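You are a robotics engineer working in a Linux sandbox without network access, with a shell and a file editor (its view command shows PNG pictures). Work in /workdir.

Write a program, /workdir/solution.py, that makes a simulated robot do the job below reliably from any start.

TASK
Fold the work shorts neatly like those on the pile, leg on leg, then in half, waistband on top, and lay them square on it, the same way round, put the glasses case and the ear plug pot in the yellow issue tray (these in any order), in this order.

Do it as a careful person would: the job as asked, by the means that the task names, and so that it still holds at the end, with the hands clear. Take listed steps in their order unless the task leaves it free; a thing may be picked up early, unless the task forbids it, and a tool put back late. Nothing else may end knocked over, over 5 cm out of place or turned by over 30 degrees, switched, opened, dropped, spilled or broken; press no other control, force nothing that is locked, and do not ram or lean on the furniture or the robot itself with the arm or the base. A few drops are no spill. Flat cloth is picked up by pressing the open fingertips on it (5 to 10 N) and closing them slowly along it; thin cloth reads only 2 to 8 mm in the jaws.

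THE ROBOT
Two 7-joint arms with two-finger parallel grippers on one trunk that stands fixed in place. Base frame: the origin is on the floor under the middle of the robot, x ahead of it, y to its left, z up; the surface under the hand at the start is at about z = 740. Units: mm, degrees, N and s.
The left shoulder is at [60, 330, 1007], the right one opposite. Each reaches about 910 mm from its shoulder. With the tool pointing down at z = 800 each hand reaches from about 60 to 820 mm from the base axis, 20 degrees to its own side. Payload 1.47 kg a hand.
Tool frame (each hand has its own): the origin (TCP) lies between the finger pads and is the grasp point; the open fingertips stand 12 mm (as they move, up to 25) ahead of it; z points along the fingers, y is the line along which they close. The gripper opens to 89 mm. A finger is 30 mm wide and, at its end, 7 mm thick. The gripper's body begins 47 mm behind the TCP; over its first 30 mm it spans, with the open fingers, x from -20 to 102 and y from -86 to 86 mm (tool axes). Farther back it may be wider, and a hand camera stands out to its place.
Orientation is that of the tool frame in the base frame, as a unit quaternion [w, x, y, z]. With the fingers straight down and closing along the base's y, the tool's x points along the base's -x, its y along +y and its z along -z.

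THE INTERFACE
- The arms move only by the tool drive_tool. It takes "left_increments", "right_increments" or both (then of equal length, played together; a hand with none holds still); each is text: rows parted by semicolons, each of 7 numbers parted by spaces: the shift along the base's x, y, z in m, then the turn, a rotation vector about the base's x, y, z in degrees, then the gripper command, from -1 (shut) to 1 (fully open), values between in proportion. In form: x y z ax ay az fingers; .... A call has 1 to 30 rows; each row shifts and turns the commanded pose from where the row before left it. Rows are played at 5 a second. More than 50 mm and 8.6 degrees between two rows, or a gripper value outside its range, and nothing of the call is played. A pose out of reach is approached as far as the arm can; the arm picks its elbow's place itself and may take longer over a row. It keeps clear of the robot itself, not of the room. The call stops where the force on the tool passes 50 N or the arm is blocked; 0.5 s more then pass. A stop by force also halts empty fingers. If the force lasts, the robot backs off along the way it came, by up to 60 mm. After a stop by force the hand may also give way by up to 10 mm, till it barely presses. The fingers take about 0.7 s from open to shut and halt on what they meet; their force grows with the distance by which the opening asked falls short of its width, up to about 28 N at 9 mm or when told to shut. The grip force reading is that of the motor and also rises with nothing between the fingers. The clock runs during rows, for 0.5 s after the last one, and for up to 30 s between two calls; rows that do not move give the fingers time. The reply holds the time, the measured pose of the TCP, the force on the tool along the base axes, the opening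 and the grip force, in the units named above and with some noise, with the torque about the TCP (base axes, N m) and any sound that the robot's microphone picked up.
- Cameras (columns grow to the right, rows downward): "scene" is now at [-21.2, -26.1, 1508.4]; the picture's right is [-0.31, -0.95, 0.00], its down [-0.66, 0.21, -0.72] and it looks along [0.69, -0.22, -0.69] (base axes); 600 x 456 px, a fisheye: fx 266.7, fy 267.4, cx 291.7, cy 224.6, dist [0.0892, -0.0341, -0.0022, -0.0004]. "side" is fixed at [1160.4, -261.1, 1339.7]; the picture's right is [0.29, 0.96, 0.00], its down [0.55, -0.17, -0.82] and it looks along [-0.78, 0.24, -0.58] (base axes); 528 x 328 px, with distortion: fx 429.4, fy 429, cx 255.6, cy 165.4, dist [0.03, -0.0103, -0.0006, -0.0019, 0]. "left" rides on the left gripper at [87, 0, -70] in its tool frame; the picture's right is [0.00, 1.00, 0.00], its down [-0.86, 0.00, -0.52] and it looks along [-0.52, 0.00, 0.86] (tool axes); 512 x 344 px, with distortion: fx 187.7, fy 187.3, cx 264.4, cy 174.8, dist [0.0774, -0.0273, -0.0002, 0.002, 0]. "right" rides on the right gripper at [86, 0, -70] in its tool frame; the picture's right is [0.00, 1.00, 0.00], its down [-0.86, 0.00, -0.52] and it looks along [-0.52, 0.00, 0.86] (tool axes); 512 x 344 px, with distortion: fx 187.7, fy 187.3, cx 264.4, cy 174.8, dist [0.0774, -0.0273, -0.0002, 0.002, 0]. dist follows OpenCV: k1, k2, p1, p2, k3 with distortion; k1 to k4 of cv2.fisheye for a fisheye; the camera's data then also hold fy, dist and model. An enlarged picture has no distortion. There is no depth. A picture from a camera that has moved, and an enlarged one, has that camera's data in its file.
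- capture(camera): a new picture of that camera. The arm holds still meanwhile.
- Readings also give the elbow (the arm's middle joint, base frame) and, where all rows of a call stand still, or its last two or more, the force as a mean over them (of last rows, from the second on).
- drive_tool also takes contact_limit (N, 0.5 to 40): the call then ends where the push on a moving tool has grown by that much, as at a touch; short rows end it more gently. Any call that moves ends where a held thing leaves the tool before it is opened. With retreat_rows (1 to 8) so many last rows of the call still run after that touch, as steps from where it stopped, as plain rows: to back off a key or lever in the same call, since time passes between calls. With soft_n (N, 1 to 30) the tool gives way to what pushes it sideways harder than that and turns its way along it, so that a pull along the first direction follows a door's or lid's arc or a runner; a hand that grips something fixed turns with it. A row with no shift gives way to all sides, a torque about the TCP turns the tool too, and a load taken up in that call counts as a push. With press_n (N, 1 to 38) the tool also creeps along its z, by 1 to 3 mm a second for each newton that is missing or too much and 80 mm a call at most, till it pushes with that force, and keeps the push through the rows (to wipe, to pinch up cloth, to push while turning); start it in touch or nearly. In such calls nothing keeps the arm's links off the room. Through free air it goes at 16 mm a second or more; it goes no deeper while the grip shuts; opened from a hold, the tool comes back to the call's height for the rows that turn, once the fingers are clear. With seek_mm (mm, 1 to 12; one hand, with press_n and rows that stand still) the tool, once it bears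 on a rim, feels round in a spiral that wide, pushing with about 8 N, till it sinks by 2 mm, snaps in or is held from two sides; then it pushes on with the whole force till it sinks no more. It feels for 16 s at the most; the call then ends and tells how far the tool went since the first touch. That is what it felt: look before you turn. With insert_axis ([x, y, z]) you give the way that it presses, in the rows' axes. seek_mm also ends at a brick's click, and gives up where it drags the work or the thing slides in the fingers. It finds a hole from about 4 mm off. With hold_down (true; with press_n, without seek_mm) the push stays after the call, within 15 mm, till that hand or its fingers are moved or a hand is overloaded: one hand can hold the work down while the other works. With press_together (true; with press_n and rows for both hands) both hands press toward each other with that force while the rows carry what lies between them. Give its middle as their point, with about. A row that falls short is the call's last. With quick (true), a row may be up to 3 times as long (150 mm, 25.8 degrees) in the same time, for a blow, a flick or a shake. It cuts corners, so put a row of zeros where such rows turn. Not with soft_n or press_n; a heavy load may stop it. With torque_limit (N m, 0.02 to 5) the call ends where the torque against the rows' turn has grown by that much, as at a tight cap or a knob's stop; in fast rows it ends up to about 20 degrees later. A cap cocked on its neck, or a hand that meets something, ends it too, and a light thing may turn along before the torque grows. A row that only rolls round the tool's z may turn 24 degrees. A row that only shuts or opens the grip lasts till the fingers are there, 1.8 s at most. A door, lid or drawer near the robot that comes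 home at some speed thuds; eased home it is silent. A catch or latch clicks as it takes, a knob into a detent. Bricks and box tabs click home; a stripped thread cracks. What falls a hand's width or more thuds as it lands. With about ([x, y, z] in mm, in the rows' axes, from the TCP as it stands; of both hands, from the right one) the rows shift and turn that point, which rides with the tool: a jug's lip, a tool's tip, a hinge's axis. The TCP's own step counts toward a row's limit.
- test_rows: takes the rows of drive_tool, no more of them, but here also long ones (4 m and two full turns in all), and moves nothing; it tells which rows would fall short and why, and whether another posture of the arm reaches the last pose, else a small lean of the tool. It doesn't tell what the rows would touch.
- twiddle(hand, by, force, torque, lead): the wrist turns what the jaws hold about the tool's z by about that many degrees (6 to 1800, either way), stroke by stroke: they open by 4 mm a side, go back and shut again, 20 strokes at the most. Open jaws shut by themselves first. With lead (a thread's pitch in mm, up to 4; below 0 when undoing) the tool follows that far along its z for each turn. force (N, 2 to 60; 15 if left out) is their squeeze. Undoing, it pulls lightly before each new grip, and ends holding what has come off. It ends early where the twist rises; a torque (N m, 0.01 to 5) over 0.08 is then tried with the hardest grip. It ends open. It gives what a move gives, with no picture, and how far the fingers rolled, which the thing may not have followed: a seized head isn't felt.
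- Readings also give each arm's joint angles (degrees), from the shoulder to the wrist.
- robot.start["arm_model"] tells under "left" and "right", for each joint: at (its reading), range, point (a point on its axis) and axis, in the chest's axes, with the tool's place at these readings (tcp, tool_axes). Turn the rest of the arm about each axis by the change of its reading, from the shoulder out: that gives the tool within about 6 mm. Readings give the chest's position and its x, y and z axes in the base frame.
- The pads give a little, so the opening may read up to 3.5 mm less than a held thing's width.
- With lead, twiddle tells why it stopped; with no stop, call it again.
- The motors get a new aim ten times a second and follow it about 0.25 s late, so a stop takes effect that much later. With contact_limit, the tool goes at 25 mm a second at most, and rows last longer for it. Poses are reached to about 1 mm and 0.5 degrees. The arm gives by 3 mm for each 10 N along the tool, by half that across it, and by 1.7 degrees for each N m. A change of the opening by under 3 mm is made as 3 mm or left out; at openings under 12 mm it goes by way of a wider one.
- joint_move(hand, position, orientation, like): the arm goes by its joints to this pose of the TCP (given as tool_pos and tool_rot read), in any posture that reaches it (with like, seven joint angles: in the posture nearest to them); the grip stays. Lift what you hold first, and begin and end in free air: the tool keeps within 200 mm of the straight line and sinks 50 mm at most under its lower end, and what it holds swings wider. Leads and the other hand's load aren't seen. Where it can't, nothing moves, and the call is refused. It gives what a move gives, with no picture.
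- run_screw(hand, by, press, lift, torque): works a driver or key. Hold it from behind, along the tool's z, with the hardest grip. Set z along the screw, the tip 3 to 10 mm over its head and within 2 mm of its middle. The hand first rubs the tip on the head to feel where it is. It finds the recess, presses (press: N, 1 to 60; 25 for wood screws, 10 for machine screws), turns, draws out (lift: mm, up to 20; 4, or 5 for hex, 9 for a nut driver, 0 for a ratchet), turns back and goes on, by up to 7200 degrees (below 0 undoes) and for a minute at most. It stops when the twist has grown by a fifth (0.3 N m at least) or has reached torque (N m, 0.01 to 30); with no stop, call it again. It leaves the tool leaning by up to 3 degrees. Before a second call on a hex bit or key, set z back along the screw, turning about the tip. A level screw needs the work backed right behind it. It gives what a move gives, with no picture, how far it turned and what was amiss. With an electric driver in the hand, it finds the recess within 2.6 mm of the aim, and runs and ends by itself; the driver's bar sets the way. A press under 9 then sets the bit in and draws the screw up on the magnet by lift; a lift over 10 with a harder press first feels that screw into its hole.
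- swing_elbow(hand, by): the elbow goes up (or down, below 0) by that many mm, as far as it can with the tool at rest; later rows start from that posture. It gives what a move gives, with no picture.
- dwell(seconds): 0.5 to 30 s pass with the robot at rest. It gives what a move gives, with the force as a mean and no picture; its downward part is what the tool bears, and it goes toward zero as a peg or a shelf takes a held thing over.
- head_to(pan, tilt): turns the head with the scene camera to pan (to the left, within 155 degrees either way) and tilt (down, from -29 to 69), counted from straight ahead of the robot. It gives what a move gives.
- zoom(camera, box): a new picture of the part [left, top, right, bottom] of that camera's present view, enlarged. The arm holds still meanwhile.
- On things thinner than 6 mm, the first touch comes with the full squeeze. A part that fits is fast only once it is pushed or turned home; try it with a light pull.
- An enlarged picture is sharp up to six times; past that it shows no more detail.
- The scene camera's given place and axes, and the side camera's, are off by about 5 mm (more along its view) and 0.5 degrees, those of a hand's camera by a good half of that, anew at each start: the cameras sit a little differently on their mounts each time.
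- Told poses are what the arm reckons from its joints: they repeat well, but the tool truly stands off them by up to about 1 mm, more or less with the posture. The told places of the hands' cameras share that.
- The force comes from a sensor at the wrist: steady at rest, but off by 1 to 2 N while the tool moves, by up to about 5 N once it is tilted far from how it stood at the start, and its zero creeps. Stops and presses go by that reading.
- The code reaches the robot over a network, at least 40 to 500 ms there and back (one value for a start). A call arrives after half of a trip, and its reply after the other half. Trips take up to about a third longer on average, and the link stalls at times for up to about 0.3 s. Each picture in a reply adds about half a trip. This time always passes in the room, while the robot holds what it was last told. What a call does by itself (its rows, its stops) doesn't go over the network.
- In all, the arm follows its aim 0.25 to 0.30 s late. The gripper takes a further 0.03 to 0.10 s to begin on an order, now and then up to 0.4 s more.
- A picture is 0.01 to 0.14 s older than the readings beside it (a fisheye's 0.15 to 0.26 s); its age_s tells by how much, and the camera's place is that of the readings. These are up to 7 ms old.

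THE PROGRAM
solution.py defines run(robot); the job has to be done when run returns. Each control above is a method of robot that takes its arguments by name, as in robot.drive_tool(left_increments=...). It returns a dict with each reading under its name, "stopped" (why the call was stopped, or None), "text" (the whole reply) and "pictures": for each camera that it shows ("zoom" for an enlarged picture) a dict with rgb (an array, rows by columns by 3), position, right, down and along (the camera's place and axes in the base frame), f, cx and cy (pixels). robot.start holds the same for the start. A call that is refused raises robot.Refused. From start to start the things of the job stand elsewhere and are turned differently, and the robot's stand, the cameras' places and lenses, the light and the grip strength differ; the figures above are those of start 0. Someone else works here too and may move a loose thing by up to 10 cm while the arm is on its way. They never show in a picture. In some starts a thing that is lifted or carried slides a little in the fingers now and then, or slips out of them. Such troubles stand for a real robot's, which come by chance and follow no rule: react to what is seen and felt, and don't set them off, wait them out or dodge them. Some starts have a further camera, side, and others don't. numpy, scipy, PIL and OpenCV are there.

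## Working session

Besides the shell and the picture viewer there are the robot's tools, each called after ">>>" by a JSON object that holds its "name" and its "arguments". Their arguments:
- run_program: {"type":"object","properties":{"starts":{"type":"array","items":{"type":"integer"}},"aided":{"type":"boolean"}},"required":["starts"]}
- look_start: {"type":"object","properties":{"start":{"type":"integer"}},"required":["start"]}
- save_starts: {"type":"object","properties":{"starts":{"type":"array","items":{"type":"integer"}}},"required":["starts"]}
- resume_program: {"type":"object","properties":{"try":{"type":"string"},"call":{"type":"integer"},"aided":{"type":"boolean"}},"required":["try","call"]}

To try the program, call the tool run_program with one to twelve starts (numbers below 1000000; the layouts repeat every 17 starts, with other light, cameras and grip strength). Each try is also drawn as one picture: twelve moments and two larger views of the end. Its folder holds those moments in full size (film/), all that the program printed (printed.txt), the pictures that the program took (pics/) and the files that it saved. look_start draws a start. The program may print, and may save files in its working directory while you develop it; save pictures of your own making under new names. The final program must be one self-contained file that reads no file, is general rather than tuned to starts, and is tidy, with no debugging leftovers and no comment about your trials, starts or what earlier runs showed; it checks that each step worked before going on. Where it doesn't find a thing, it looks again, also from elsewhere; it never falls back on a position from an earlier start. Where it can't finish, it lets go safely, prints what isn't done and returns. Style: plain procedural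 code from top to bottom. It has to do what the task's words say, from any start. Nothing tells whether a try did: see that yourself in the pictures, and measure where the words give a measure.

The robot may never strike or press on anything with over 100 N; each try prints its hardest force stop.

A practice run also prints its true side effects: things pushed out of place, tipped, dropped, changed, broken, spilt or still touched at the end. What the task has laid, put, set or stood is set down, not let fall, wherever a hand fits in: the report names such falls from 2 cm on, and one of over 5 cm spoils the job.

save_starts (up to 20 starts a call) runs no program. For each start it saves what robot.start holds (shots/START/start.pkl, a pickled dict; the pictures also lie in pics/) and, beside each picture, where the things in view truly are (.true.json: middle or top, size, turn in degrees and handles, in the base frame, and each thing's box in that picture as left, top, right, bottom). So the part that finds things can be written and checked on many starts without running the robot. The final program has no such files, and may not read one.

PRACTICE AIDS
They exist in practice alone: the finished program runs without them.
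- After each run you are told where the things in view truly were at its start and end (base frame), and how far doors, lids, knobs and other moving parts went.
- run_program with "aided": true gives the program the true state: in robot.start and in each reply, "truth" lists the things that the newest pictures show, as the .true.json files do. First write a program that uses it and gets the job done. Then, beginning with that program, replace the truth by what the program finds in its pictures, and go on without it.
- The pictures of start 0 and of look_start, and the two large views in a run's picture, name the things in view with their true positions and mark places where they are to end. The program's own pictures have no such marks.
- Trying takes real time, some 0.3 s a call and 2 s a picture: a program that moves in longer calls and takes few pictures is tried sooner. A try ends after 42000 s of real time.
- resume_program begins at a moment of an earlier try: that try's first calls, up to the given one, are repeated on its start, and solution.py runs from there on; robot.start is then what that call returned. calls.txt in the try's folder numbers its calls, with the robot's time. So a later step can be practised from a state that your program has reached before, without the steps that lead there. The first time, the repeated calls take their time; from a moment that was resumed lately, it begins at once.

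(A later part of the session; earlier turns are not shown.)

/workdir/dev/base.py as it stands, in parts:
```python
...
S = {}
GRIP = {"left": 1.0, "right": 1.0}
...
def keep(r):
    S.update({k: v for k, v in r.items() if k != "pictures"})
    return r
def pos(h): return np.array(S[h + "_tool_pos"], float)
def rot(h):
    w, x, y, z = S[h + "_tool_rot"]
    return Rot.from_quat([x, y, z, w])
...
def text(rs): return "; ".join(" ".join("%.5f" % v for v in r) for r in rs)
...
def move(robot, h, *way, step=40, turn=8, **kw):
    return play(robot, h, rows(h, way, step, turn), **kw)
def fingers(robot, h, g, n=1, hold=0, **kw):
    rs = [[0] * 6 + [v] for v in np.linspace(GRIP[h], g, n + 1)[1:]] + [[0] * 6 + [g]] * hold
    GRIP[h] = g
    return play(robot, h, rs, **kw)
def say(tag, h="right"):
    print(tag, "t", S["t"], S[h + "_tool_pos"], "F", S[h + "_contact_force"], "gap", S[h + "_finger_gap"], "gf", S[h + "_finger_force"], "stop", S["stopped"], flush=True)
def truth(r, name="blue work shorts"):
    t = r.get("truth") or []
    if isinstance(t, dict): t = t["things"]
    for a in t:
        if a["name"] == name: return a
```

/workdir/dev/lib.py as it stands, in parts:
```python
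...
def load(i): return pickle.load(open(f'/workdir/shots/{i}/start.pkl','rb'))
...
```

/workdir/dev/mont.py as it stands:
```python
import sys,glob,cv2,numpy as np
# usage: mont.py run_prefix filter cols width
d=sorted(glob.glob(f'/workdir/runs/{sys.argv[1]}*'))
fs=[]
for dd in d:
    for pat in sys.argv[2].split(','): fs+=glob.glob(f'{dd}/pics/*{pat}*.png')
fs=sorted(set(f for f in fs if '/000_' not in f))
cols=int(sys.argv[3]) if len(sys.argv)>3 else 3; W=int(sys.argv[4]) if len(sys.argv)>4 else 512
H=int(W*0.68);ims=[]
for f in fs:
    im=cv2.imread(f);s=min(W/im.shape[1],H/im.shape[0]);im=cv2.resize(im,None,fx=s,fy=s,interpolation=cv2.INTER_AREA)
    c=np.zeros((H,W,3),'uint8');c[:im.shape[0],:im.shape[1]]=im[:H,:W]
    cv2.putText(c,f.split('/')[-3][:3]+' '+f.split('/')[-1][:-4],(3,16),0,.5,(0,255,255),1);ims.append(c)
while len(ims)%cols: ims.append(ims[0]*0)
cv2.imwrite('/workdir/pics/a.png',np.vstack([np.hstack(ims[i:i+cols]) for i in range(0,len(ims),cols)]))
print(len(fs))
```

View /workdir/pics/a.png

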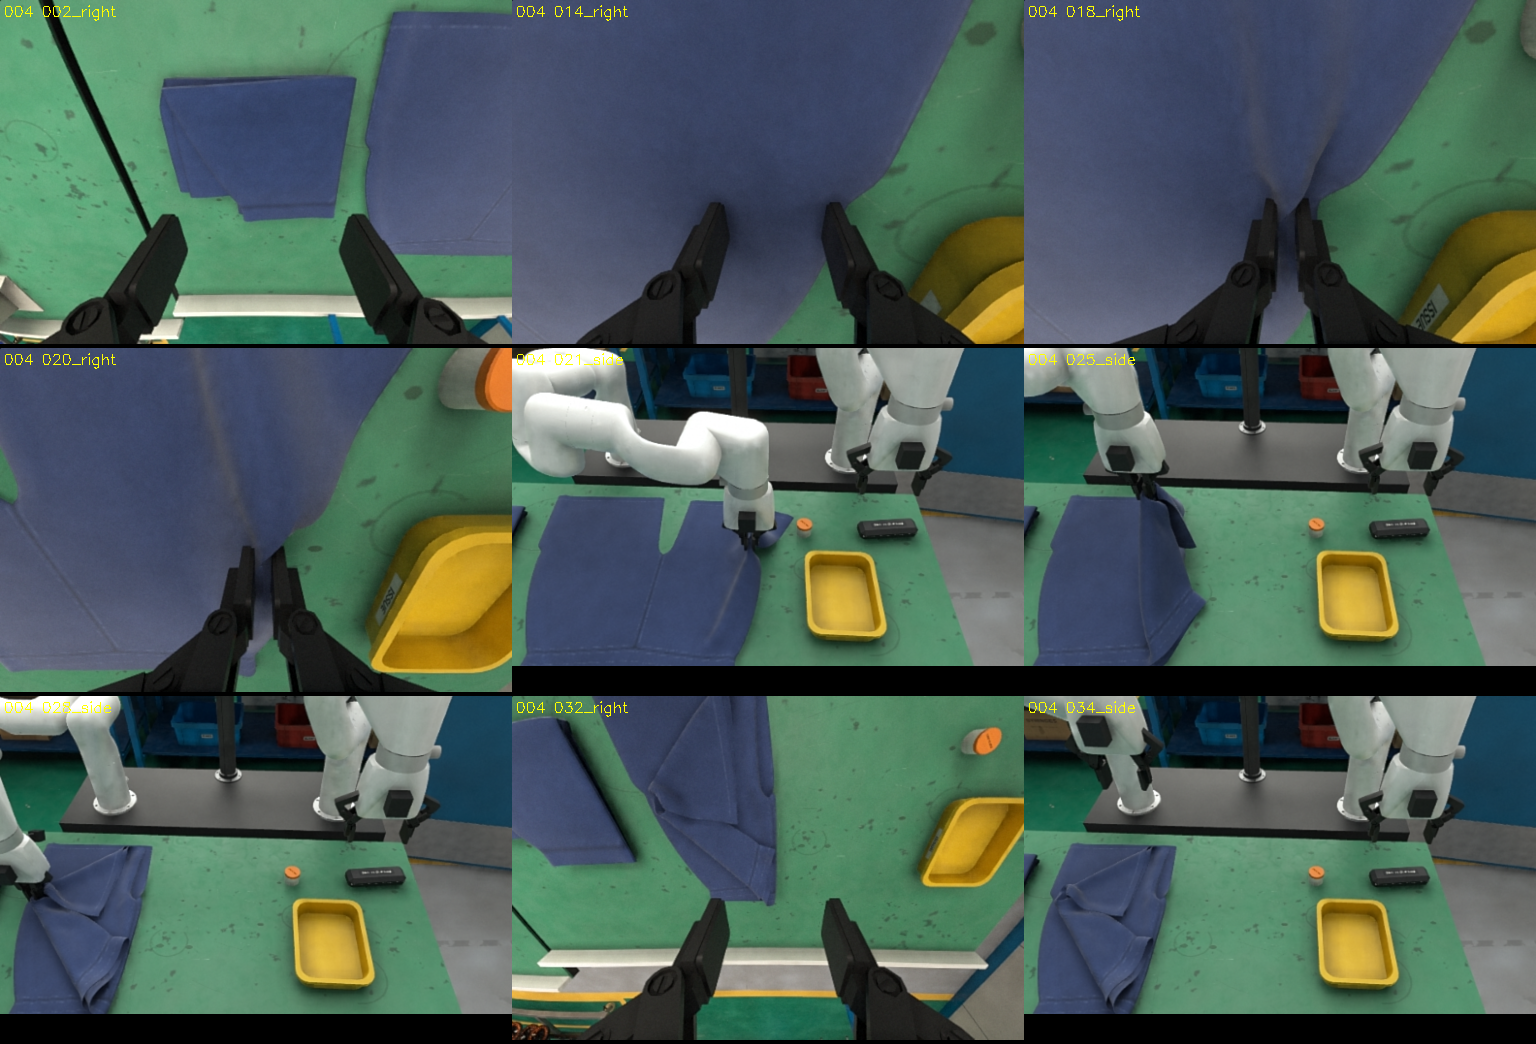

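```bash
cd /workdir; which gcc cc g++ clang; python3 -m pip list 2>/dev/null | head -30
cat > dev/kin.py <<'E'
import numpy as np,pickle
from scipy.spatial.transform import Rotation as Rot
from scipy.optimize import least_squares
st=pickle.load(open('/workdir/shots/0/start.pkl','rb'));AM=st['arm_model']
def fk(h,q):
    m=AM[h];R=np.eye(3);t=np.array([0,0,1007.]);pts=[]
    for a,p,d in zip(m['axis'],m['point'],np.radians(np.array(q)-m['at'])):
        p=np.array(p);pts.append(R@p+t);r=Rot.from_rotvec(np.array(a)*d).as_matrix()
        t=t+R@(p-r@p);R=R@r
    return R@m['tcp']+t,R@np.array(m['tool_axes']).T,np.array(pts)
DOWN = Rot.from_quat([0, 1, 0, 0])
def ori(yaw=0, lean=0, toward=0):
    t = np.radians(toward)
    return Rot.from_rotvec(np.radians(lean) * np.array([np.sin(t), -np.cos(t), 0])) * Rot.from_euler("z", yaw, degrees=True) * DOWN
def ik(h,P,Q,q0=None):
    m=AM[h];lo,hi=np.array(m['range']).T
    if q0 is None:
        az=np.degrees(np.arctan2(P[1]-m['point'][0][1],P[0]-60));q0=np.array([az*(1 if h=='right' else -1),-20,0,90,0,70,0.])
    def f(q):
        p,R,_=fk(h,q);return np.r_[p-P,200*(Rot.from_matrix(R)*Q.inv()).as_rotvec(),0.003*(q-q0)*[.1,.1,1,.1,1,.1,.1]]
    r=least_squares(f,np.clip(q0,lo+4,hi-4),bounds=(lo+3,hi-3))
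    return r.x,np.linalg.norm(r.fun[:6])
if __name__=='__main__':
    np.set_printoptions(precision=0,suppress=True,linewidth=150)
    for h in ('left','right'):
        p,R,pts=fk(h,[0]*7);print(h,p,R.round(2).tolist());print(pts)
    for h,P,Q in [('right',[500,-330,1000],ori(180)),('left',[500,330,1000],ori(180)),('right',[500,-330,765],ori(180)),('right',[760,-330,765],ori(180))]+[('right',[865,-355,765],ori(180,l)) for l in (15,25,35,45)]+[('right',[865,-70,765],ori(180,l)) for l in (35,45,55)]+[('left',[410,-355,765],ori(180,l)) for l in (25,35,45,55)]:
        q,e=ik(h,np.array(P),Q);print(h,P,q,round(e,1),fk(h,q)[2][[3,4]].ravel())
E
python3 dev/kin.py
```

```text
left [ -41.  330. 1889.] [[-1.0, 0.0, 0.0], [-0.0, -1.0, -0.0], [0.0, -0.0, 1.0]]
[[  60.  330. 1007.]
 [  60.  330. 1007.]
 [  60.  330. 1300.]
 [ 113.  330. 1300.]
 [  35.  330. 1643.]
 [  35.  330. 1643.]
 [ -41.  330. 1740.]]
right [ -41. -330. 1889.] [[-1.0, 0.0, -0.0], [0.0, -1.0, 0.0], [-0.0, 0.0, 1.0]]
[[  60. -330. 1007.]
 [  60. -330. 1007.]
 [  60. -330. 1300.]
 [ 112. -330. 1300.]
 [  35. -330. 1643.]
 [  35. -330. 1643.]
 [ -41. -330. 1740.]]
right [500, -330, 1000] [ -0.  -7.   0. 119.  -0.  68.   0.] 0.0 [  78. -330. 1304.  424. -330. 1247.]
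left [500, 330, 1000] [  0.  -7.  -0. 119.   0.  68.   0.] 0.0 [  78.  330. 1304.  424.  330. 1247.]
right [500, -330, 765] [ -0.  16.  -0. 135.  -0.  29.   0.] 0.0 [ 191. -330. 1274.  424. -330. 1012.]
right [760, -330, 765] [ 0. 62. -0. 55. -0. 63.  0.] 0.0 [ 344. -330. 1098.  684. -330. 1012.]
right [865, -355, 765] [-2. 82.  0. 23.  0. 57. -2.] 13.6 [ 357. -340.  993.  708. -352.  977.]
right [865, -355, 765] [-2. 71.  1. 47.  0. 37. -2.] 0.0 [ 354. -341. 1052.  692. -352.  957.]
right [865, -355, 765] [-3. 65.  1. 64.  1. 16. -3.] 0.0 [ 348. -343. 1082.  661. -351.  924.]
right [865, -355, 765] [-4. 65.  3. 72.  0. -2. -4.] 0.0 [ 347. -346. 1084.  637. -350.  886.]
right [865, -70, 765] [ 23.  87. -15.  23.   0.  37.  27.] 3.6 [ 337. -227.  970.  664. -106.  927.]
right [865, -70, 765] [ 27.  78. -19.  47.  -9.  16.  38.] 0.0 [ 332. -209. 1018.  648. -117.  897.]
right [865, -70, 765] [ 35.  81. -35.  54.  -6.   1.  49.] 0.0 [ 320. -185. 1012.  634. -128.  866.]
left [410, -355, 765] [ 74.  83. -24.  23.  -0.  66.  73.] 2.8 [ 163.   51.  994.  284. -278.  978.]
left [410, -355, 765] [ 78.  77. -20.  38. -17.  58.  83.] 0.0 [ 140.   44. 1026.  261. -280.  962.]
left [410, -355, 765] [ 83.  76. -27.  44. -23.  53.  92.] 0.0 [ 117.   39. 1030.  237. -279.  941.]
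left [410, -355, 765] [ 88.  79. -33.  46. -28.  53. 100.] 0.0 [  99.   35. 1019.  215. -280.  917.]which: no gcc in (/usr/local/sbin:/usr/local/bin:/usr/sbin:/usr/bin:/sbin:/bin)
which: no cc in (/usr/local/sbin:/usr/local/bin:/usr/sbin:/usr/bin:/sbin:/bin)
which: no g++ in (/usr/local/sbin:/usr/local/bin:/usr/sbin:/usr/bin:/sbin:/bin)
which: no clang in (/usr/local/sbin:/usr/local/bin:/usr/sbin:/usr/bin:/sbin:/bin)
```

```bash
cd /workdir; cat >> dev/base.py <<'E'
SH = {"left": np.array([60, 330, 1007.]), "right": np.array([60, -330, 1007.])}
def quat(q):
    x, y, z, w = q.as_quat(); return [float(w), float(x), float(y), float(z)]
def rows2(way, step=40, turn=8):
    cur = {h: (pos(h), rot(h)) for h in GRIP}; out = {h: [] for h in GRIP}
    for w in way:
        d = {}
        for h, t in zip(("left", "right"), w):
            if t is None: t = cur[h]
            if not isinstance(t, tuple): t = (t, cur[h][1])
            d[h] = (np.array(t[0], float) - cur[h][0], np.degrees((t[1] * cur[h][1].inv()).as_rotvec())); cur[h] = (np.array(t[0], float), t[1])
        n = int(max([1] + [max(np.ceil(np.linalg.norm(a) / step), np.ceil(np.linalg.norm(b) / turn)) for a, b in d.values()]))
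        for h in d: out[h] += [[*(d[h][0] / n / 1000), *(d[h][1] / n), GRIP[h]]] * n
    return out
def move2(robot, *way, step=40, turn=8, **kw):
    o = rows2(way, step, turn)
    for i in range(0, len(o["left"]), 30):
        r = keep(robot.drive_tool(left_increments=text(o["left"][i:i + 30]), right_increments=text(o["right"][i:i + 30]), **kw))
        if r["stopped"]: print("STOP", r["stopped"]); break
    for h, t in zip(("left", "right"), way[-1]):
        if t is not None:
            e = np.linalg.norm(pos(h) - (t[0] if isinstance(t, tuple) else t))
            if e > 6: print("short", h, round(e), S[h + "_joint angles"], r["text"].split("\n")[-1][:300])
    return r
def home(robot, h, P, Q):
    az = np.degrees(np.arctan2(P[1] - SH[h][1], P[0] - 60)) * (1 if h == "right" else -1)
    keep(robot.joint_move(hand=h, position=[float(v) for v in P], orientation=quat(Q), like=[float(az), 0, 0, 110, 0, 70, 0]))
    print("home", h, S["t"], S[h + "_joint angles"])
def lean_for(h, P, toward, least=0, far=632):
    for l in range(least, 80, 2):
        z = ori(180, l, toward).apply([0, 0, 1]); c = np.array(P) - 247 * z
        d = c - SH[h]; along = d @ z; side = np.linalg.norm(d - along * z)
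        if np.hypot(along, side - 76) < far: break
    return l
def tipoff(Q, g):
    z = Q.apply([0, 0, 1]); x = Q.apply([1, 0, 0])
    return z * g + x * 10 * (-1 if x[2] > 0 else 1) * min(1, abs(x[2]) * 5)
def pinch(robot, h, P, Q, g=0.3, n=7, rowsn=10, up=25):
    GRIP[h] = g
    T = np.array(P, float) - tipoff(Q, 22 if g < 0.7 else 13)
    move(robot, h, (T + [0, 0, 70], Q), (T + [0, 0, up], Q))
    move(robot, h, (T + [0, 0, -12], Q), step=5, contact_limit=3); say("touch", h)
    fingers(robot, h, g, 1, 1, press_n=n)
    fingers(robot, h, -1, rowsn, 1, press_n=n); say("pinched", h)
def shot(robot, *cams):
    for c in cams:
        try: r = robot.capture(camera=c)
        except robot.Refused: continue
    t = truth(r)
    if t: print("  own", t["own_corners"], "neck", t["neck"], "c", t["centre"], "top", t["top_z"], "open", t["lies_open"], flush=True)
    return t
E
cat > dev/e2.py <<'E'
def run(robot):
    keep(robot.start)
    sh = truth(robot.start)
    O = np.array([sh["own_corners"][0][0], sh["centre"][1], 0.0]); print("O", O)
    home(robot, "right", [450, -450, 1050], ori(180))
    home(robot, "left", [450, 200, 1050], ori(180))
    PL = O + [30, 0, 742]; PR = O + [455, 0, 742]
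    lr = lean_for("right", PR + [0, 0, 20], 0); ll = lean_for("left", PL + [0, 0, 20], 0); print("leans", ll, lr)
    QL, QR = ori(180, ll, 0), ori(180, lr, 0)
    pinch(robot, "right", PR, QR); print(S["right_joint angles"], S["right_elbow"])
    shot(robot, "right")
    pinch(robot, "left", PL, QL, g=1, rowsn=14); print(S["left_joint angles"], S["left_elbow"])
    shot(robot, "left", "side")
    l0, r0 = pos("left"), pos("right")
    dy = -60 - O[1]
    QL2 = ori(180, 25, -60); QR2 = ori(180, lean_for("right", r0 + [-50, dy, 350], 0), 0)
    move2(robot, ((l0 + [0, 0, 60], QL), (r0 + [0, 0, 60], QR)), step=15)
    shot(robot, "side")
    move2(robot, ((l0 + [-25, dy * .5, 200], QL2), (r0 + [-25, dy * .5, 200], QR2)), step=25); say("mid", "left"); say("mid")
    shot(robot, "side")
    move2(robot, ((l0 + [-50, dy, 350], QL2), (r0 + [-50, dy, 350], QR2)), step=25); say("top", "left"); say("top")
    shot(robot, "scene", "side")
E
cat dev/base.py dev/e2.py > solution.py
```

```text
(no output)
```

>>> {"name": "run_program", "arguments": {"starts": [1,12,14], "aided": true}}

```text
start 1: the program ran to its end; ended at 46 s after 20 calls; force stops 0; side effects: work shorts is still touched; picture: runs/005_start1/film.png
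truly, at the start (base frame, mm): blue work shorts middle [488.0, -155.0, 743.0], its own corners (two of the hem, then the upper outer ends) [[250.0, 162.0, 747.0], [250.0, -472.0, 746.0], [729.0, -353.0, 747.0], [729.0, 39.0, 751.0]], the middle of its top edge [730.0, -155.0, 742.0], 100% lying open; glasses case middle [344.0, 396.0, 756.0], turned 7.0 degrees; yellow issue tray top [540.0, 265.0, 744.0], turned 0.0 degrees; ear plug pot middle [352.0, 194.0, 756.0], turned 43.0 degrees; issue tray middle [540.0, 265.0, 760.0], turned 0.0 degrees
truly, at the end (base frame, mm): blue work shorts middle [593.0, -75.0, 875.0], its own corners (two of the hem, then the upper outer ends) [[415.0, 110.0, 744.0], [586.0, -321.0, 744.0], [731.0, -118.0, 947.0], [741.0, -82.0, 944.0]], the middle of its top edge [679.0, -59.0, 1121.0], 41% lying open; glasses case middle [344.0, 396.0, 756.0], turned 7.0 degrees; yellow issue tray top [540.0, 265.0, 744.0], turned 0.0 degrees; ear plug pot middle [352.0, 194.0, 756.0], turned 43.0 degrees
[-7.7, -14.0, -8.3, 117.9, -2.0, 76.0, -15.4]
home left 7.3 [4.8, -13.6, 12.1, 117.2, 3.0, 76.1, 15.6]
leans 0 0
touch t 13.3 [705.4, -155.3, 765.5] F [-0.4, 0.0, 1.8] gap 58.0 gf 0.2 stop stopped in row 8 (right hand): the force on the tool changed by as much as was asked; the commanded pose now lies on the row's line, as far along as the tool got
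pinched t 22.6 [705.9, -155.4, 769.4] F [-1.4, -0.5, 6.3] gap 7.6 gf 9.6 stop None
[12.8, 52.8, 3.6, 71.2, -3.6, 55.9, 17.1] [318.1, -267.9, 1143.1]
  own [[267.0, 165.0, 743.0], [270.0, -475.0, 743.0], [741.0, -327.0, 745.0], [739.0, 16.0, 750.0]] neck [728.0, -153.0, 764.0] c [496.0, -154.0, 743.0] top 765.0 open 0.99
touch t 29.1 [280.7, -155.4, 755.3] F [0.4, -0.3, 1.8] gap 88.7 gf 0.5 stop stopped in row 8 (left hand): the force on the tool changed by as much as was asked; the commanded pose now lies on the row's line, as far along as the tool got
pinched t 36.5 [280.6, -156.6, 766.1] F [0.5, 0.5, 6.3] gap 0.0 gf 22.6 stop None
[38.5, 32.6, 28.5, 113.1, -23.6, 39.4, 82.0] [197.9, 188.0, 1229.0]
  own [[245.0, 127.0, 744.0], [251.0, -440.0, 744.0], [732.0, -327.0, 745.0], [728.0, 19.0, 750.0]] neck [728.0, -154.0, 765.0] c [490.0, -155.0, 743.0] top 770.0 open 0.95
STOP stopped in row 3 (left hand): the held thing left the tool; the commanded pose is now the measured one
short left 22 [37.2, 28.3, 30.7, 112.3, -20.3, 45.1, 79.3] stopped in row 3 (left hand): the held thing left the tool; the commanded pose is now the measured one
short right 19 [12.7, 49.3, 3.8, 70.1, -3.3, 60.5, 16.9] stopped in row 3 (left hand): the held thing left the tool; the commanded pose is now the measured one
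  own [[251.0, 128.0, 744.0], [260.0, -442.0, 743.0], [739.0, -317.0, 744.0], [732.0, 9.0, 750.0]] neck [728.0, -154.0, 806.0] c [493.0, -154.0, 747.0] top 807.0 open 0.94
mid t 42.6 [255.6, -109.1, 966.2] F [0.7, -1.1, -0.7] gap 0.0 gf 23.0 stop None
mid t 42.6 [680.7, -108.4, 970.2] F [-0.7, 0.7, -1.1] gap 6.5 gf 5.7 stop None
  own [[312.0, 122.0, 744.0], [395.0, -428.0, 743.0], [775.0, -131.0, 796.0], [751.0, -72.0, 787.0]] neck [704.0, -107.0, 970.0] c [535.0, -127.0, 791.0] top 970.0 open 0.7
top t 45.3 [230.6, -61.7, 1115.7] F [0.5, -0.7, -0.6] gap 0.0 gf 22.3 stop None
top t 45.3 [656.6, -60.6, 1119.5] F [-0.2, 1.0, -2.1] gap 6.5 gf 5.9 stop None
  own [[415.0, 110.0, 744.0], [586.0, -321.0, 744.0], [738.0, -109.0, 947.0], [745.0, -74.0, 945.0]] neck [679.0, -59.0, 1121.0] c [593.0, -75.0, 876.0] top 1121.0 open 0.41

start 12: the program ran to its end; ended at 35 s after 21 calls; force stops 0; side effects: work shorts is still touched; picture: runs/005_start12/film.png
truly, at the start (base frame, mm): blue work shorts middle [638.0, -355.0, 743.0], its own corners (two of the hem, then the upper outer ends) [[400.0, -38.0, 747.0], [400.0, -672.0, 746.0], [879.0, -553.0, 747.0], [879.0, -161.0, 751.0]], the middle of its top edge [880.0, -355.0, 742.0], 100% lying open; glasses case middle [476.0, 131.0, 756.0], turned -34.0 degrees; yellow issue tray top [690.0, 65.0, 744.0], turned 0.0 degrees; ear plug pot middle [389.0, 11.0, 756.0], turned 172.0 degrees; issue tray middle [690.0, 65.0, 760.0], turned 0.0 degrees
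truly, at the end (base frame, mm): blue work shorts middle [755.0, -106.0, 874.0], its own corners (two of the hem, then the upper outer ends) [[521.0, -62.0, 744.0], [839.0, -322.0, 743.0], [909.0, -98.0, 952.0], [912.0, -52.0, 950.0]], the middle of its top edge [832.0, -60.0, 1121.0], 35% lying open; glasses case middle [476.0, 131.0, 756.0], turned -34.0 degrees; yellow issue tray top [690.0, 65.0, 744.0], turned 0.0 degrees; ear plug pot middle [389.0, 11.0, 756.0], turned 172.0 degrees; issue tray middle [690.0, 65.0, 760.0], turned 0.0 degrees
O [ 400. -355.    0.]
home right 3.2 [-8.7, -13.9, -7.5, 117.7, -1.8, 76.1, -15.6]
home left 7.4 [6.4, -13.6, 10.7, 117.3, 2.5, 76.0, 16.4]
leans 78 24
touch t 13.0 [855.9, -355.4, 768.4] F [0.0, 0.2, 1.5] gap 58.1 gf 0.8 stop stopped in row 7 (right hand): the force on the tool changed by as much as was asked; the commanded pose now lies on the row's line, as far along as the tool got
pinched t 17.4 [858.0, -355.6, 771.0] F [-0.9, -0.6, 7.4] gap 6.1 gf 20.8 stop None
[-1.3, 68.1, -1.4, 51.9, 3.7, 35.5, -4.2] [350.9, -338.0, 1067.7]
  own [[421.0, -36.0, 743.0], [422.0, -675.0, 743.0], [894.0, -527.0, 745.0], [893.0, -185.0, 750.0]] neck [881.0, -354.0, 764.0] c [649.0, -355.0, 743.0] top 766.0 open 0.98
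touch t 22.3 [428.7, -186.4, 893.1] F [1.0, 0.4, 1.3] gap 88.9 gf 0.1 stop None
pinched t 27.3 [451.0, -186.2, 876.8] F [1.2, 0.7, 1.1] gap 0.0 gf 23.0 stop None
[36.4, 36.4, 35.9, 101.9, -90.5, 64.5, 121.4] [209.0, 182.0, 1218.1]
  own [[421.0, -36.0, 743.0], [422.0, -675.0, 743.0], [894.0, -527.0, 745.0], [893.0, -185.0, 749.0]] neck [881.0, -354.0, 764.0] c [649.0, -355.0, 743.0] top 766.0 open 0.98
short right 9 [-1.2, 63.2, -1.6, 51.7, 3.4, 42.0, -3.8] head pan, tilt: [-25.3, 53.4]
  own [[433.0, -36.0, 744.0], [438.0, -675.0, 743.0], [903.0, -508.0, 745.0], [899.0, -201.0, 749.0]] neck [879.0, -354.0, 817.0] c [656.0, -354.0, 749.0] top 819.0 open 0.96
mid t 32.1 [425.1, -37.6, 1076.5] F [0.6, 0.5, -0.3] gap 0.0 gf 23.2 stop None
mid t 32.1 [833.4, -207.2, 973.1] F [-0.1, -0.2, -1.0] gap 5.3 gf 18.6 stop None
  own [[445.0, -56.0, 744.0], [657.0, -586.0, 743.0], [948.0, -206.0, 809.0], [919.0, -141.0, 804.0]] neck [858.0, -206.0, 974.0] c [710.0, -258.0, 790.0] top 974.0 open 0.7
top t 34.9 [400.8, 108.8, 1227.0] F [0.4, 0.4, -0.6] gap 0.0 gf 22.7 stop None
top t 34.9 [808.0, -60.8, 1120.1] F [-0.1, -0.4, -1.6] gap 5.3 gf 19.6 stop None
  own [[521.0, -62.0, 744.0], [839.0, -322.0, 743.0], [901.0, -109.0, 951.0], [908.0, -63.0, 947.0]] neck [832.0, -60.0, 1121.0] c [755.0, -106.0, 874.0] top 1121.0 open 0.34

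start 14: the program ran to its end; ended at 45 s after 21 calls; force stops 0; side effects: work shorts is still touched; picture: runs/005_start14/film.png
truly, at the start (base frame, mm): blue work shorts middle [488.0, -355.0, 743.0], its own corners (two of the hem, then the upper outer ends) [[250.0, -38.0, 747.0], [250.0, -672.0, 746.0], [729.0, -553.0, 747.0], [729.0, -161.0, 751.0]], the middle of its top edge [730.0, -355.0, 742.0], 100% lying open; glasses case middle [377.0, 141.0, 756.0], turned 179.0 degrees; yellow issue tray top [540.0, 65.0, 744.0], turned 0.0 degrees; ear plug pot middle [286.0, 70.0, 756.0], turned 35.0 degrees; issue tray middle [540.0, 65.0, 760.0], turned 0.0 degrees
truly, at the end (base frame, mm): blue work shorts middle [598.0, -103.0, 878.0], its own corners (two of the hem, then the upper outer ends) [[372.0, -53.0, 744.0], [687.0, -315.0, 743.0], [729.0, -88.0, 939.0], [749.0, -67.0, 954.0]], the middle of its top edge [679.0, -58.0, 1123.0], 33% lying open; glasses case middle [377.0, 141.0, 756.0], turned 179.0 degrees; yellow issue tray top [540.0, 65.0, 744.0], turned 0.0 degrees; ear plug pot middle [286.0, 70.0, 756.0], turned 35.0 degrees; issue tray middle [540.0, 65.0, 760.0], turned 0.0 degrees
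O [ 250. -355.    0.]
home right 3.6 [-7.3, -14.0, -8.6, 117.7, -2.1, 76.1, -15.1]
home left 7.7 [5.3, -13.7, 11.6, 117.4, 3.0, 75.9, 15.9]
leans 10 0
touch t 12.9 [705.4, -354.7, 765.2] F [-0.3, 0.2, 1.2] gap 58.0 gf 0.3 stop stopped in row 7 (right hand): the force on the tool changed by as much as was asked; the commanded pose now lies on the row's line, as far along as the tool got
pinched t 23.3 [706.9, -354.9, 769.9] F [-1.5, 0.7, 6.5] gap 6.8 gf 8.6 stop None
[-0.6, 48.1, -2.2, 79.5, 2.2, 52.5, -3.5] [312.9, -335.0, 1164.0]
  own [[274.0, -35.0, 744.0], [275.0, -676.0, 743.0], [745.0, -522.0, 745.0], [744.0, -191.0, 750.0]] neck [729.0, -353.0, 767.0] c [500.0, -355.0, 743.0] top 769.0 open 0.98
touch t 28.6 [327.0, -217.9, 880.4] F [0.0, 0.0, 0.0] gap 88.8 gf 0.0 stop None
pinched t 33.6 [331.0, -217.5, 855.0] F [-0.1, 0.0, 0.0] gap 0.0 gf 22.6 stop None
[41.8, 35.0, 29.9, 92.9, -28.8, 56.2, 83.0] [195.9, 174.1, 1221.1]
  own [[274.0, -35.0, 744.0], [275.0, -676.0, 743.0], [745.0, -522.0, 745.0], [744.0, -191.0, 750.0]] neck [729.0, -353.0, 767.0] c [500.0, -355.0, 743.0] top 769.0 open 0.98
  own [[287.0, -35.0, 744.0], [287.0, -676.0, 743.0], [751.0, -506.0, 744.0], [750.0, -211.0, 749.0]] neck [727.0, -353.0, 821.0] c [505.0, -356.0, 750.0] top 824.0 open 0.95
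mid t 40.5 [305.4, -69.9, 1055.3] F [0.5, -0.6, -0.4] gap 0.0 gf 22.2 stop None
mid t 40.5 [682.8, -207.8, 970.1] F [-0.3, -0.1, -1.8] gap 6.5 gf 7.3 stop None
  own [[294.0, -52.0, 744.0], [492.0, -584.0, 743.0], [766.0, -196.0, 793.0], [761.0, -167.0, 799.0]] neck [705.0, -206.0, 972.0] c [553.0, -259.0, 791.0] top 972.0 open 0.69
top t 44.0 [281.0, 77.4, 1204.3] F [0.0, -0.4, -0.4] gap 0.0 gf 22.4 stop None
top t 44.0 [657.4, -60.4, 1119.6] F [0.0, 0.0, -2.5] gap 6.5 gf 7.8 stop None
  own [[372.0, -53.0, 744.0], [687.0, -315.0, 743.0], [729.0, -90.0, 939.0], [749.0, -70.0, 954.0]] neck [679.0, -58.0, 1123.0] c [598.0, -104.0, 878.0] top 1123.0 open 0.33
```

```bash
cd /workdir; ls runs
```

```text
002_start1
003_start1
004_start1
005_start1
005_start12
005_start14
```

```bash
cd /workdir; python3 dev/mont.py 005_start1/ right,left,side,scene 4 400; ls -l --time-style=full-iso runs/005*/printed.txt runs/005*/pics/000_left.png
```

```text
-rw-r--r-- 1 agent agent 213241 1970-01-01 00:00:00.000000000 +0000 runs/005_start1/pics/000_left.png
-rw-r--r-- 1 agent agent   2537 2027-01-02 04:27:53.022623385 +0000 runs/005_start1/printed.txt
-rw-r--r-- 1 agent agent 202513 1970-01-01 00:00:00.000000000 +0000 runs/005_start12/pics/000_left.png
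-rw-r--r-- 1 agent agent   2050 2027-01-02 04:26:18.070620449 +0000 runs/005_start12/printed.txt
-rw-r--r-- 1 agent agent 191124 1970-01-01 00:00:00.000000000 +0000 runs/005_start14/pics/000_left.png
-rw-r--r-- 1 agent agent   1958 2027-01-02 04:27:08.994622023 +0000 runs/005_start14/printed.txtTraceback (most recent call last):
  File "/workdir/dev/mont.py", line 15, in <module>
    cv2.imwrite('/workdir/pics/a.png',np.vstack([np.hstack(ims[i:i+cols]) for i in range(0,len(ims),cols)]))
                                      ~~~~~~~~~^^^^^^^^^^^^^^^^^^^^^^^^^^^^^^^^^^^^^^^^^^^^^^^^^^^^^^^^^^^^
    return _nx.concatenate(arrs, 0, dtype=dtype, casting=casting)
           ~~~~~~~~~~~~~~~^^^^^^^^^^^^^^^^^^^^^^^^^^^^^^^^^^^^^^^
ValueError: need at least one array to concatenate
```

View /workdir/pics/a.png

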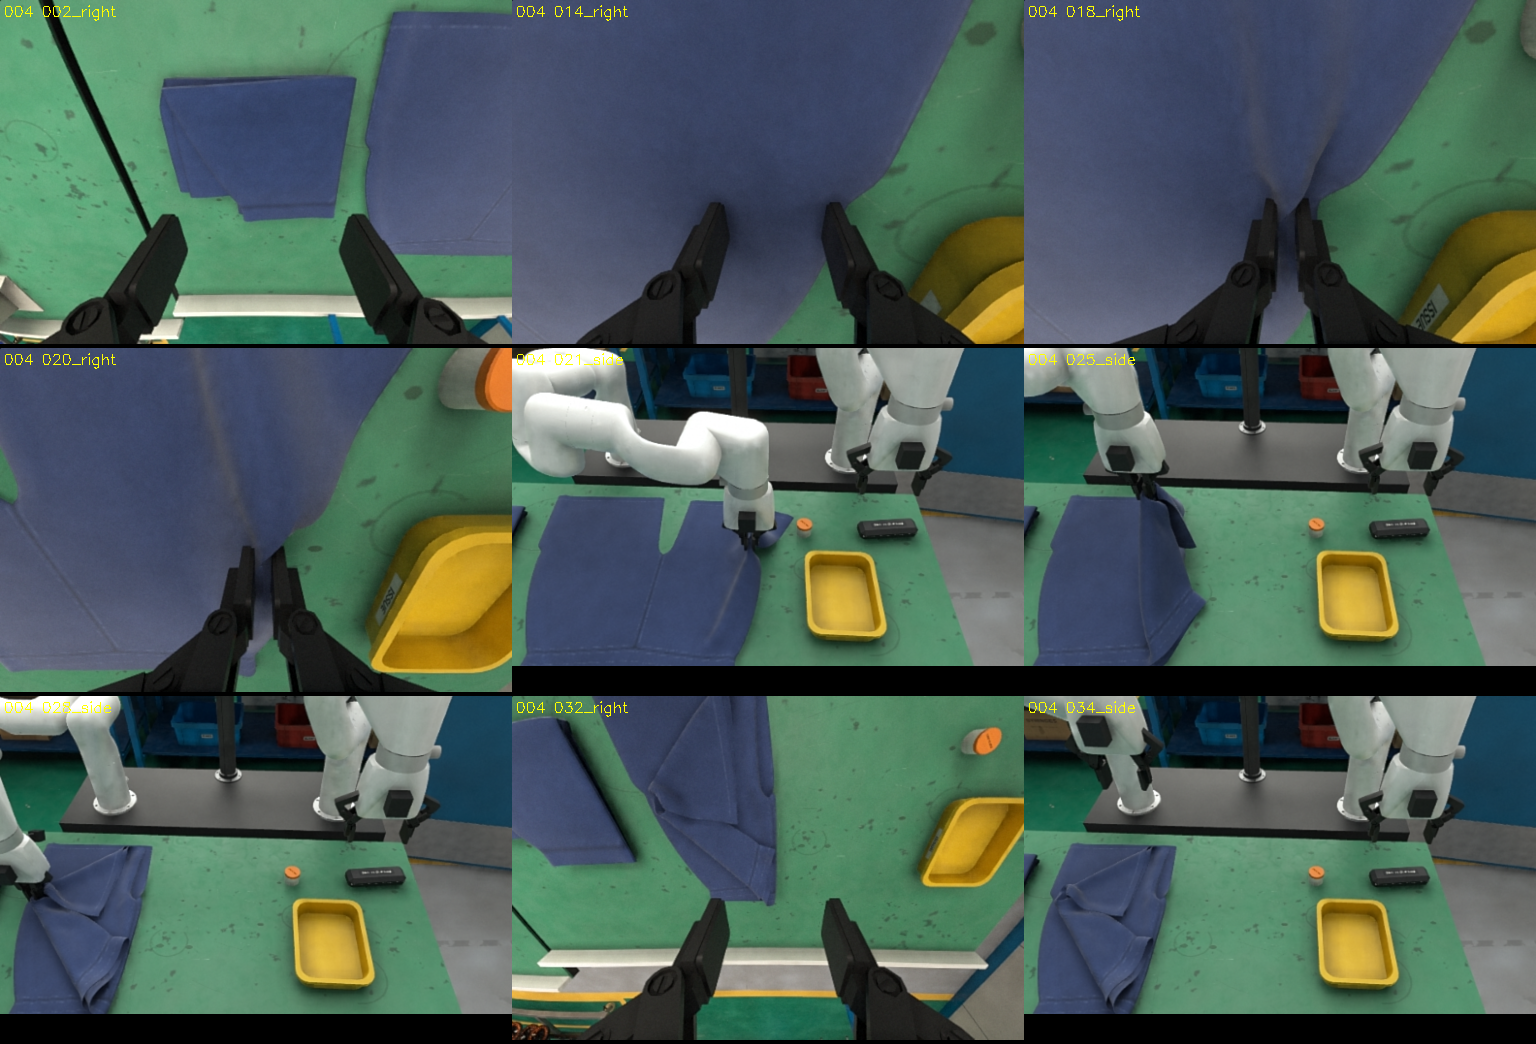

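```bash
cd /workdir; sed -i "s#d=sorted(glob.glob(f'/workdir/runs/{sys.argv\[1\]}\*'))#d=sorted(glob.glob(f'/workdir/runs/{sys.argv[1]}')) or sorted(glob.glob(f'/workdir/runs/{sys.argv[1]}*'))#" dev/mont.py; python3 dev/mont.py 005_start1 right,left,side,scene 4 400
```

```text
7
```

View /workdir/pics/a.png

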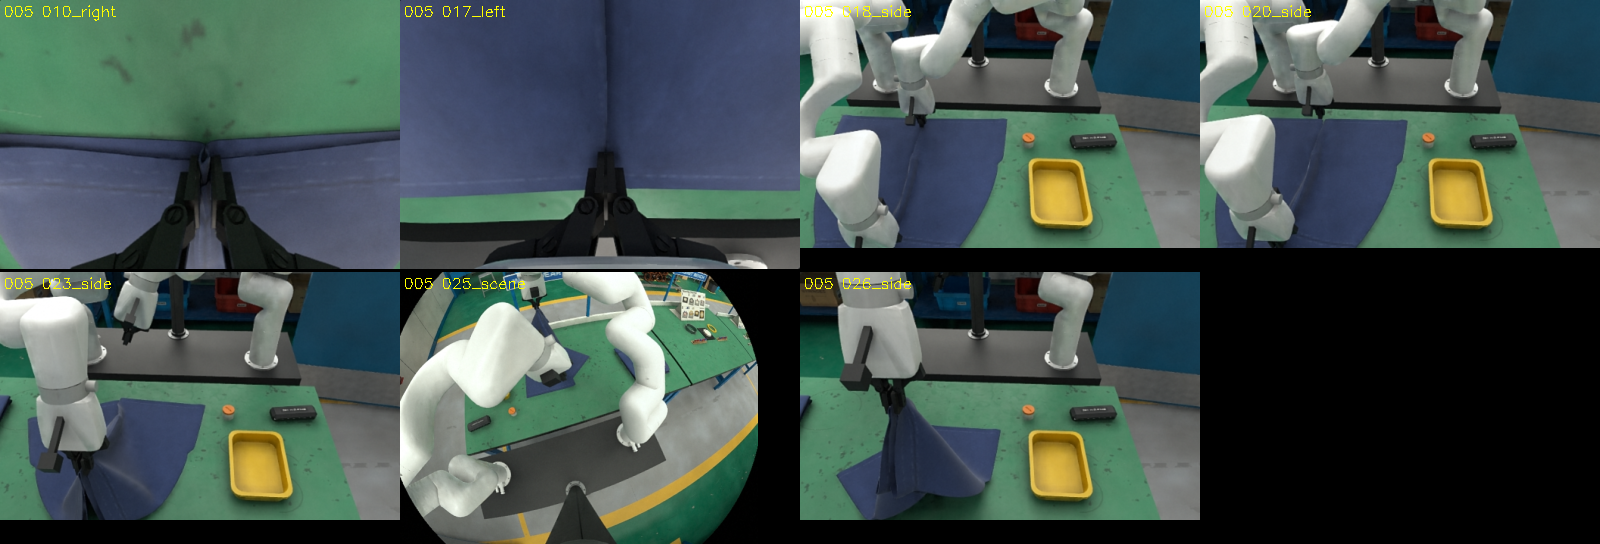

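```bash
cd /workdir; python3 - <<'E'
s=open('dev/base.py').read()
s=s.replace("S = {}\n","S = {}\ndef print(*a, **k):\n    with open('log.txt', 'a') as f: f.write(' '.join(str(v) for v in a) + '\\n')\n",1)
s=s.replace('"stop", S["stopped"], flush=True)','"stop", (S["stopped"] or "")[:60], flush=True)')
open('dev/base.py','w').write(s)
E
cat > dev/e3.py <<'E'
def tcp_for(h, P, toward, least=0):
    l = lean_for(h, np.array(P) + [0, 0, 15], toward, least)
    Q = ori(180, l, toward)
    return (np.array(P, float) - Q.apply([0, 0, 25]), Q)
def run(robot):
    keep(robot.start)
    sh = truth(robot.start)
    O = np.array([sh["own_corners"][0][0], sh["centre"][1], 0.0]); print("O", O)
    home(robot, "right", [450, -450, 1050], ori(180))
    home(robot, "left", [450, 200, 1050], ori(180))
    PL = O + [28, 278, 742]; PR = O + [452, 162, 742]
    lr = lean_for("right", PR + [0, 0, 20], 0); print("lean", lr)
    pinch(robot, "right", PR, ori(180, lr, 0), g=0.0, rowsn=8)
    t = shot(robot, "right")
    PL = np.array([t["own_corners"][0][0] + 28, t["own_corners"][0][1] - 39, 742])
    pinch(robot, "left", PL, ori(180), g=0.0, rowsn=8)
    shot(robot, "left")
    vc = float(np.clip(-110 - O[1], 0, 230)); k = vc / 230
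    A1 = O + [10, 278 + 60 * k, 742 + 130 + 140 * k]; B1 = O + [434, 162 + 130 * k, 742 + 70 + 80 * k]
    l0, r0 = pos("left"), pos("right")
    move2(robot, (l0 + [0, 0, 50], r0 + [0, 0, 30]), (tcp_for("left", A1, -65), tcp_for("right", B1, 0, lr)), step=20)
    say("l", "left"); say("r")
    t = shot(robot, "scene", "side")
    a = np.array(t["own_corners"][1]); b = np.array(t["own_corners"][2])
    A3 = a + [25, 55, 0]; A3[2] = 765; B3 = b + [-25, 52, 0]; B3[2] = 765
    A2 = A3 + [0, 250, 0]; A2[2] = 742 + 235; B2 = B3 + [0, 135, 0]; B2[2] = 742 + 125
    move2(robot, (tcp_for("left", A2, -65, 30), tcp_for("right", B2, 0, lr)), step=20)
    t = shot(robot, "side")
    move2(robot, (tcp_for("left", A3, -65, 30), tcp_for("right", B3, 0, lr)), step=20)
    say("l", "left"); say("r")
    t = shot(robot, "scene", "side")
    GRIP.update(left=-0.3, right=-0.3)
    l0, r0 = pos("left"), pos("right")
    move2(robot, (l0, r0), (l0, r0), (l0, r0))
    t = shot(robot, "side")
    move2(robot, (l0 + [0, -40, 5], r0 + [0, -40, 5]), (l0 + [0, -40, 60], r0 + [0, -40, 60]), step=15)
    move2(robot, (l0 + [0, 200, 150], r0 + [-50, -40, 150]), (([350, 250, 1100], ori(180)), ([500, -400, 1100], ori(180))))
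    t = shot(robot, "right", "scene", "side")
E
cat dev/base.py dev/e3.py > solution.py
```

```text
(no output)
```

>>> {"name": "run_program", "arguments": {"starts": [1,12,14], "aided": true}}

```text
start 1: the program ran to its end; ended at 54 s after 27 calls; force stops 0; side effects: none; picture: runs/006_start1/film.png
truly, at the start (base frame, mm): blue work shorts middle [488.0, -155.0, 743.0], its own corners (two of the hem, then the upper outer ends) [[250.0, 162.0, 747.0], [250.0, -472.0, 746.0], [729.0, -353.0, 747.0], [729.0, 39.0, 751.0]], the middle of its top edge [730.0, -155.0, 742.0], 100% lying open; glasses case middle [344.0, 396.0, 756.0], turned 7.0 degrees; yellow issue tray top [540.0, 265.0, 744.0], turned 0.0 degrees; ear plug pot middle [352.0, 194.0, 756.0], turned 43.0 degrees; issue tray middle [540.0, 265.0, 760.0], turned 0.0 degrees
truly, at the end (base frame, mm): blue work shorts middle [480.0, -223.0, 747.0], its own corners (two of the hem, then the upper outer ends) [[256.0, -366.0, 752.0], [265.0, -421.0, 744.0], [719.0, -271.0, 745.0], [703.0, -199.0, 773.0]], the middle of its top edge [712.0, -82.0, 755.0], 49% lying open; glasses case middle [344.0, 396.0, 756.0], turned 7.0 degrees; yellow issue tray top [540.0, 265.0, 744.0], turned 0.0 degrees; ear plug pot middle [352.0, 194.0, 756.0], turned 43.0 degrees; issue tray middle [540.0, 265.0, 760.0], turned 0.0 degrees; folded work shorts middle [460.0, -652.0, 764.0], turned -86.0 degrees; folded work shorts middle [443.0, -664.0, 748.0], turned -88.0 degrees

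start 12: the program ran to its end; ended at 55 s after 27 calls; force stops 0; side effects: none; picture: runs/006_start12/film.png
truly, at the start (base frame, mm): blue work shorts middle [638.0, -355.0, 743.0], its own corners (two of the hem, then the upper outer ends) [[400.0, -38.0, 747.0], [400.0, -672.0, 746.0], [879.0, -553.0, 747.0], [879.0, -161.0, 751.0]], the middle of its top edge [880.0, -355.0, 742.0], 100% lying open; glasses case middle [476.0, 131.0, 756.0], turned -34.0 degrees; yellow issue tray top [690.0, 65.0, 744.0], turned 0.0 degrees; ear plug pot middle [389.0, 11.0, 756.0], turned 172.0 degrees; issue tray middle [690.0, 65.0, 760.0], turned 0.0 degrees
truly, at the end (base frame, mm): blue work shorts middle [634.0, -298.0, 747.0], its own corners (two of the hem, then the upper outer ends) [[423.0, -457.0, 747.0], [422.0, -499.0, 742.0], [875.0, -322.0, 745.0], [854.0, -245.0, 769.0]], the middle of its top edge [851.0, -136.0, 759.0], 49% lying open; glasses case middle [476.0, 131.0, 756.0], turned -34.0 degrees; yellow issue tray top [690.0, 65.0, 744.0], turned 0.0 degrees; ear plug pot middle [389.0, 11.0, 756.0], turned 172.0 degrees

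start 14: the program ran to its end; ended at 49 s after 27 calls; force stops 0; side effects: none; picture: runs/006_start14/film.png
truly, at the start (base frame, mm): blue work shorts middle [488.0, -355.0, 743.0], its own corners (two of the hem, then the upper outer ends) [[250.0, -38.0, 747.0], [250.0, -672.0, 746.0], [729.0, -553.0, 747.0], [729.0, -161.0, 751.0]], the middle of its top edge [730.0, -355.0, 742.0], 100% lying open; glasses case middle [377.0, 141.0, 756.0], turned 179.0 degrees; yellow issue tray top [540.0, 65.0, 744.0], turned 0.0 degrees; ear plug pot middle [286.0, 70.0, 756.0], turned 35.0 degrees; issue tray middle [540.0, 65.0, 760.0], turned 0.0 degrees
truly, at the end (base frame, mm): blue work shorts middle [479.0, -284.0, 747.0], its own corners (two of the hem, then the upper outer ends) [[266.0, -437.0, 752.0], [268.0, -493.0, 744.0], [722.0, -309.0, 744.0], [703.0, -248.0, 780.0]], the middle of its top edge [687.0, -115.0, 753.0], 50% lying open; glasses case middle [377.0, 141.0, 756.0], turned 179.0 degrees; yellow issue tray top [540.0, 65.0, 744.0], turned 0.0 degrees; ear plug pot middle [286.0, 70.0, 756.0], turned 35.0 degrees; issue tray middle [540.0, 65.0, 760.0], turned 0.0 degrees
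```

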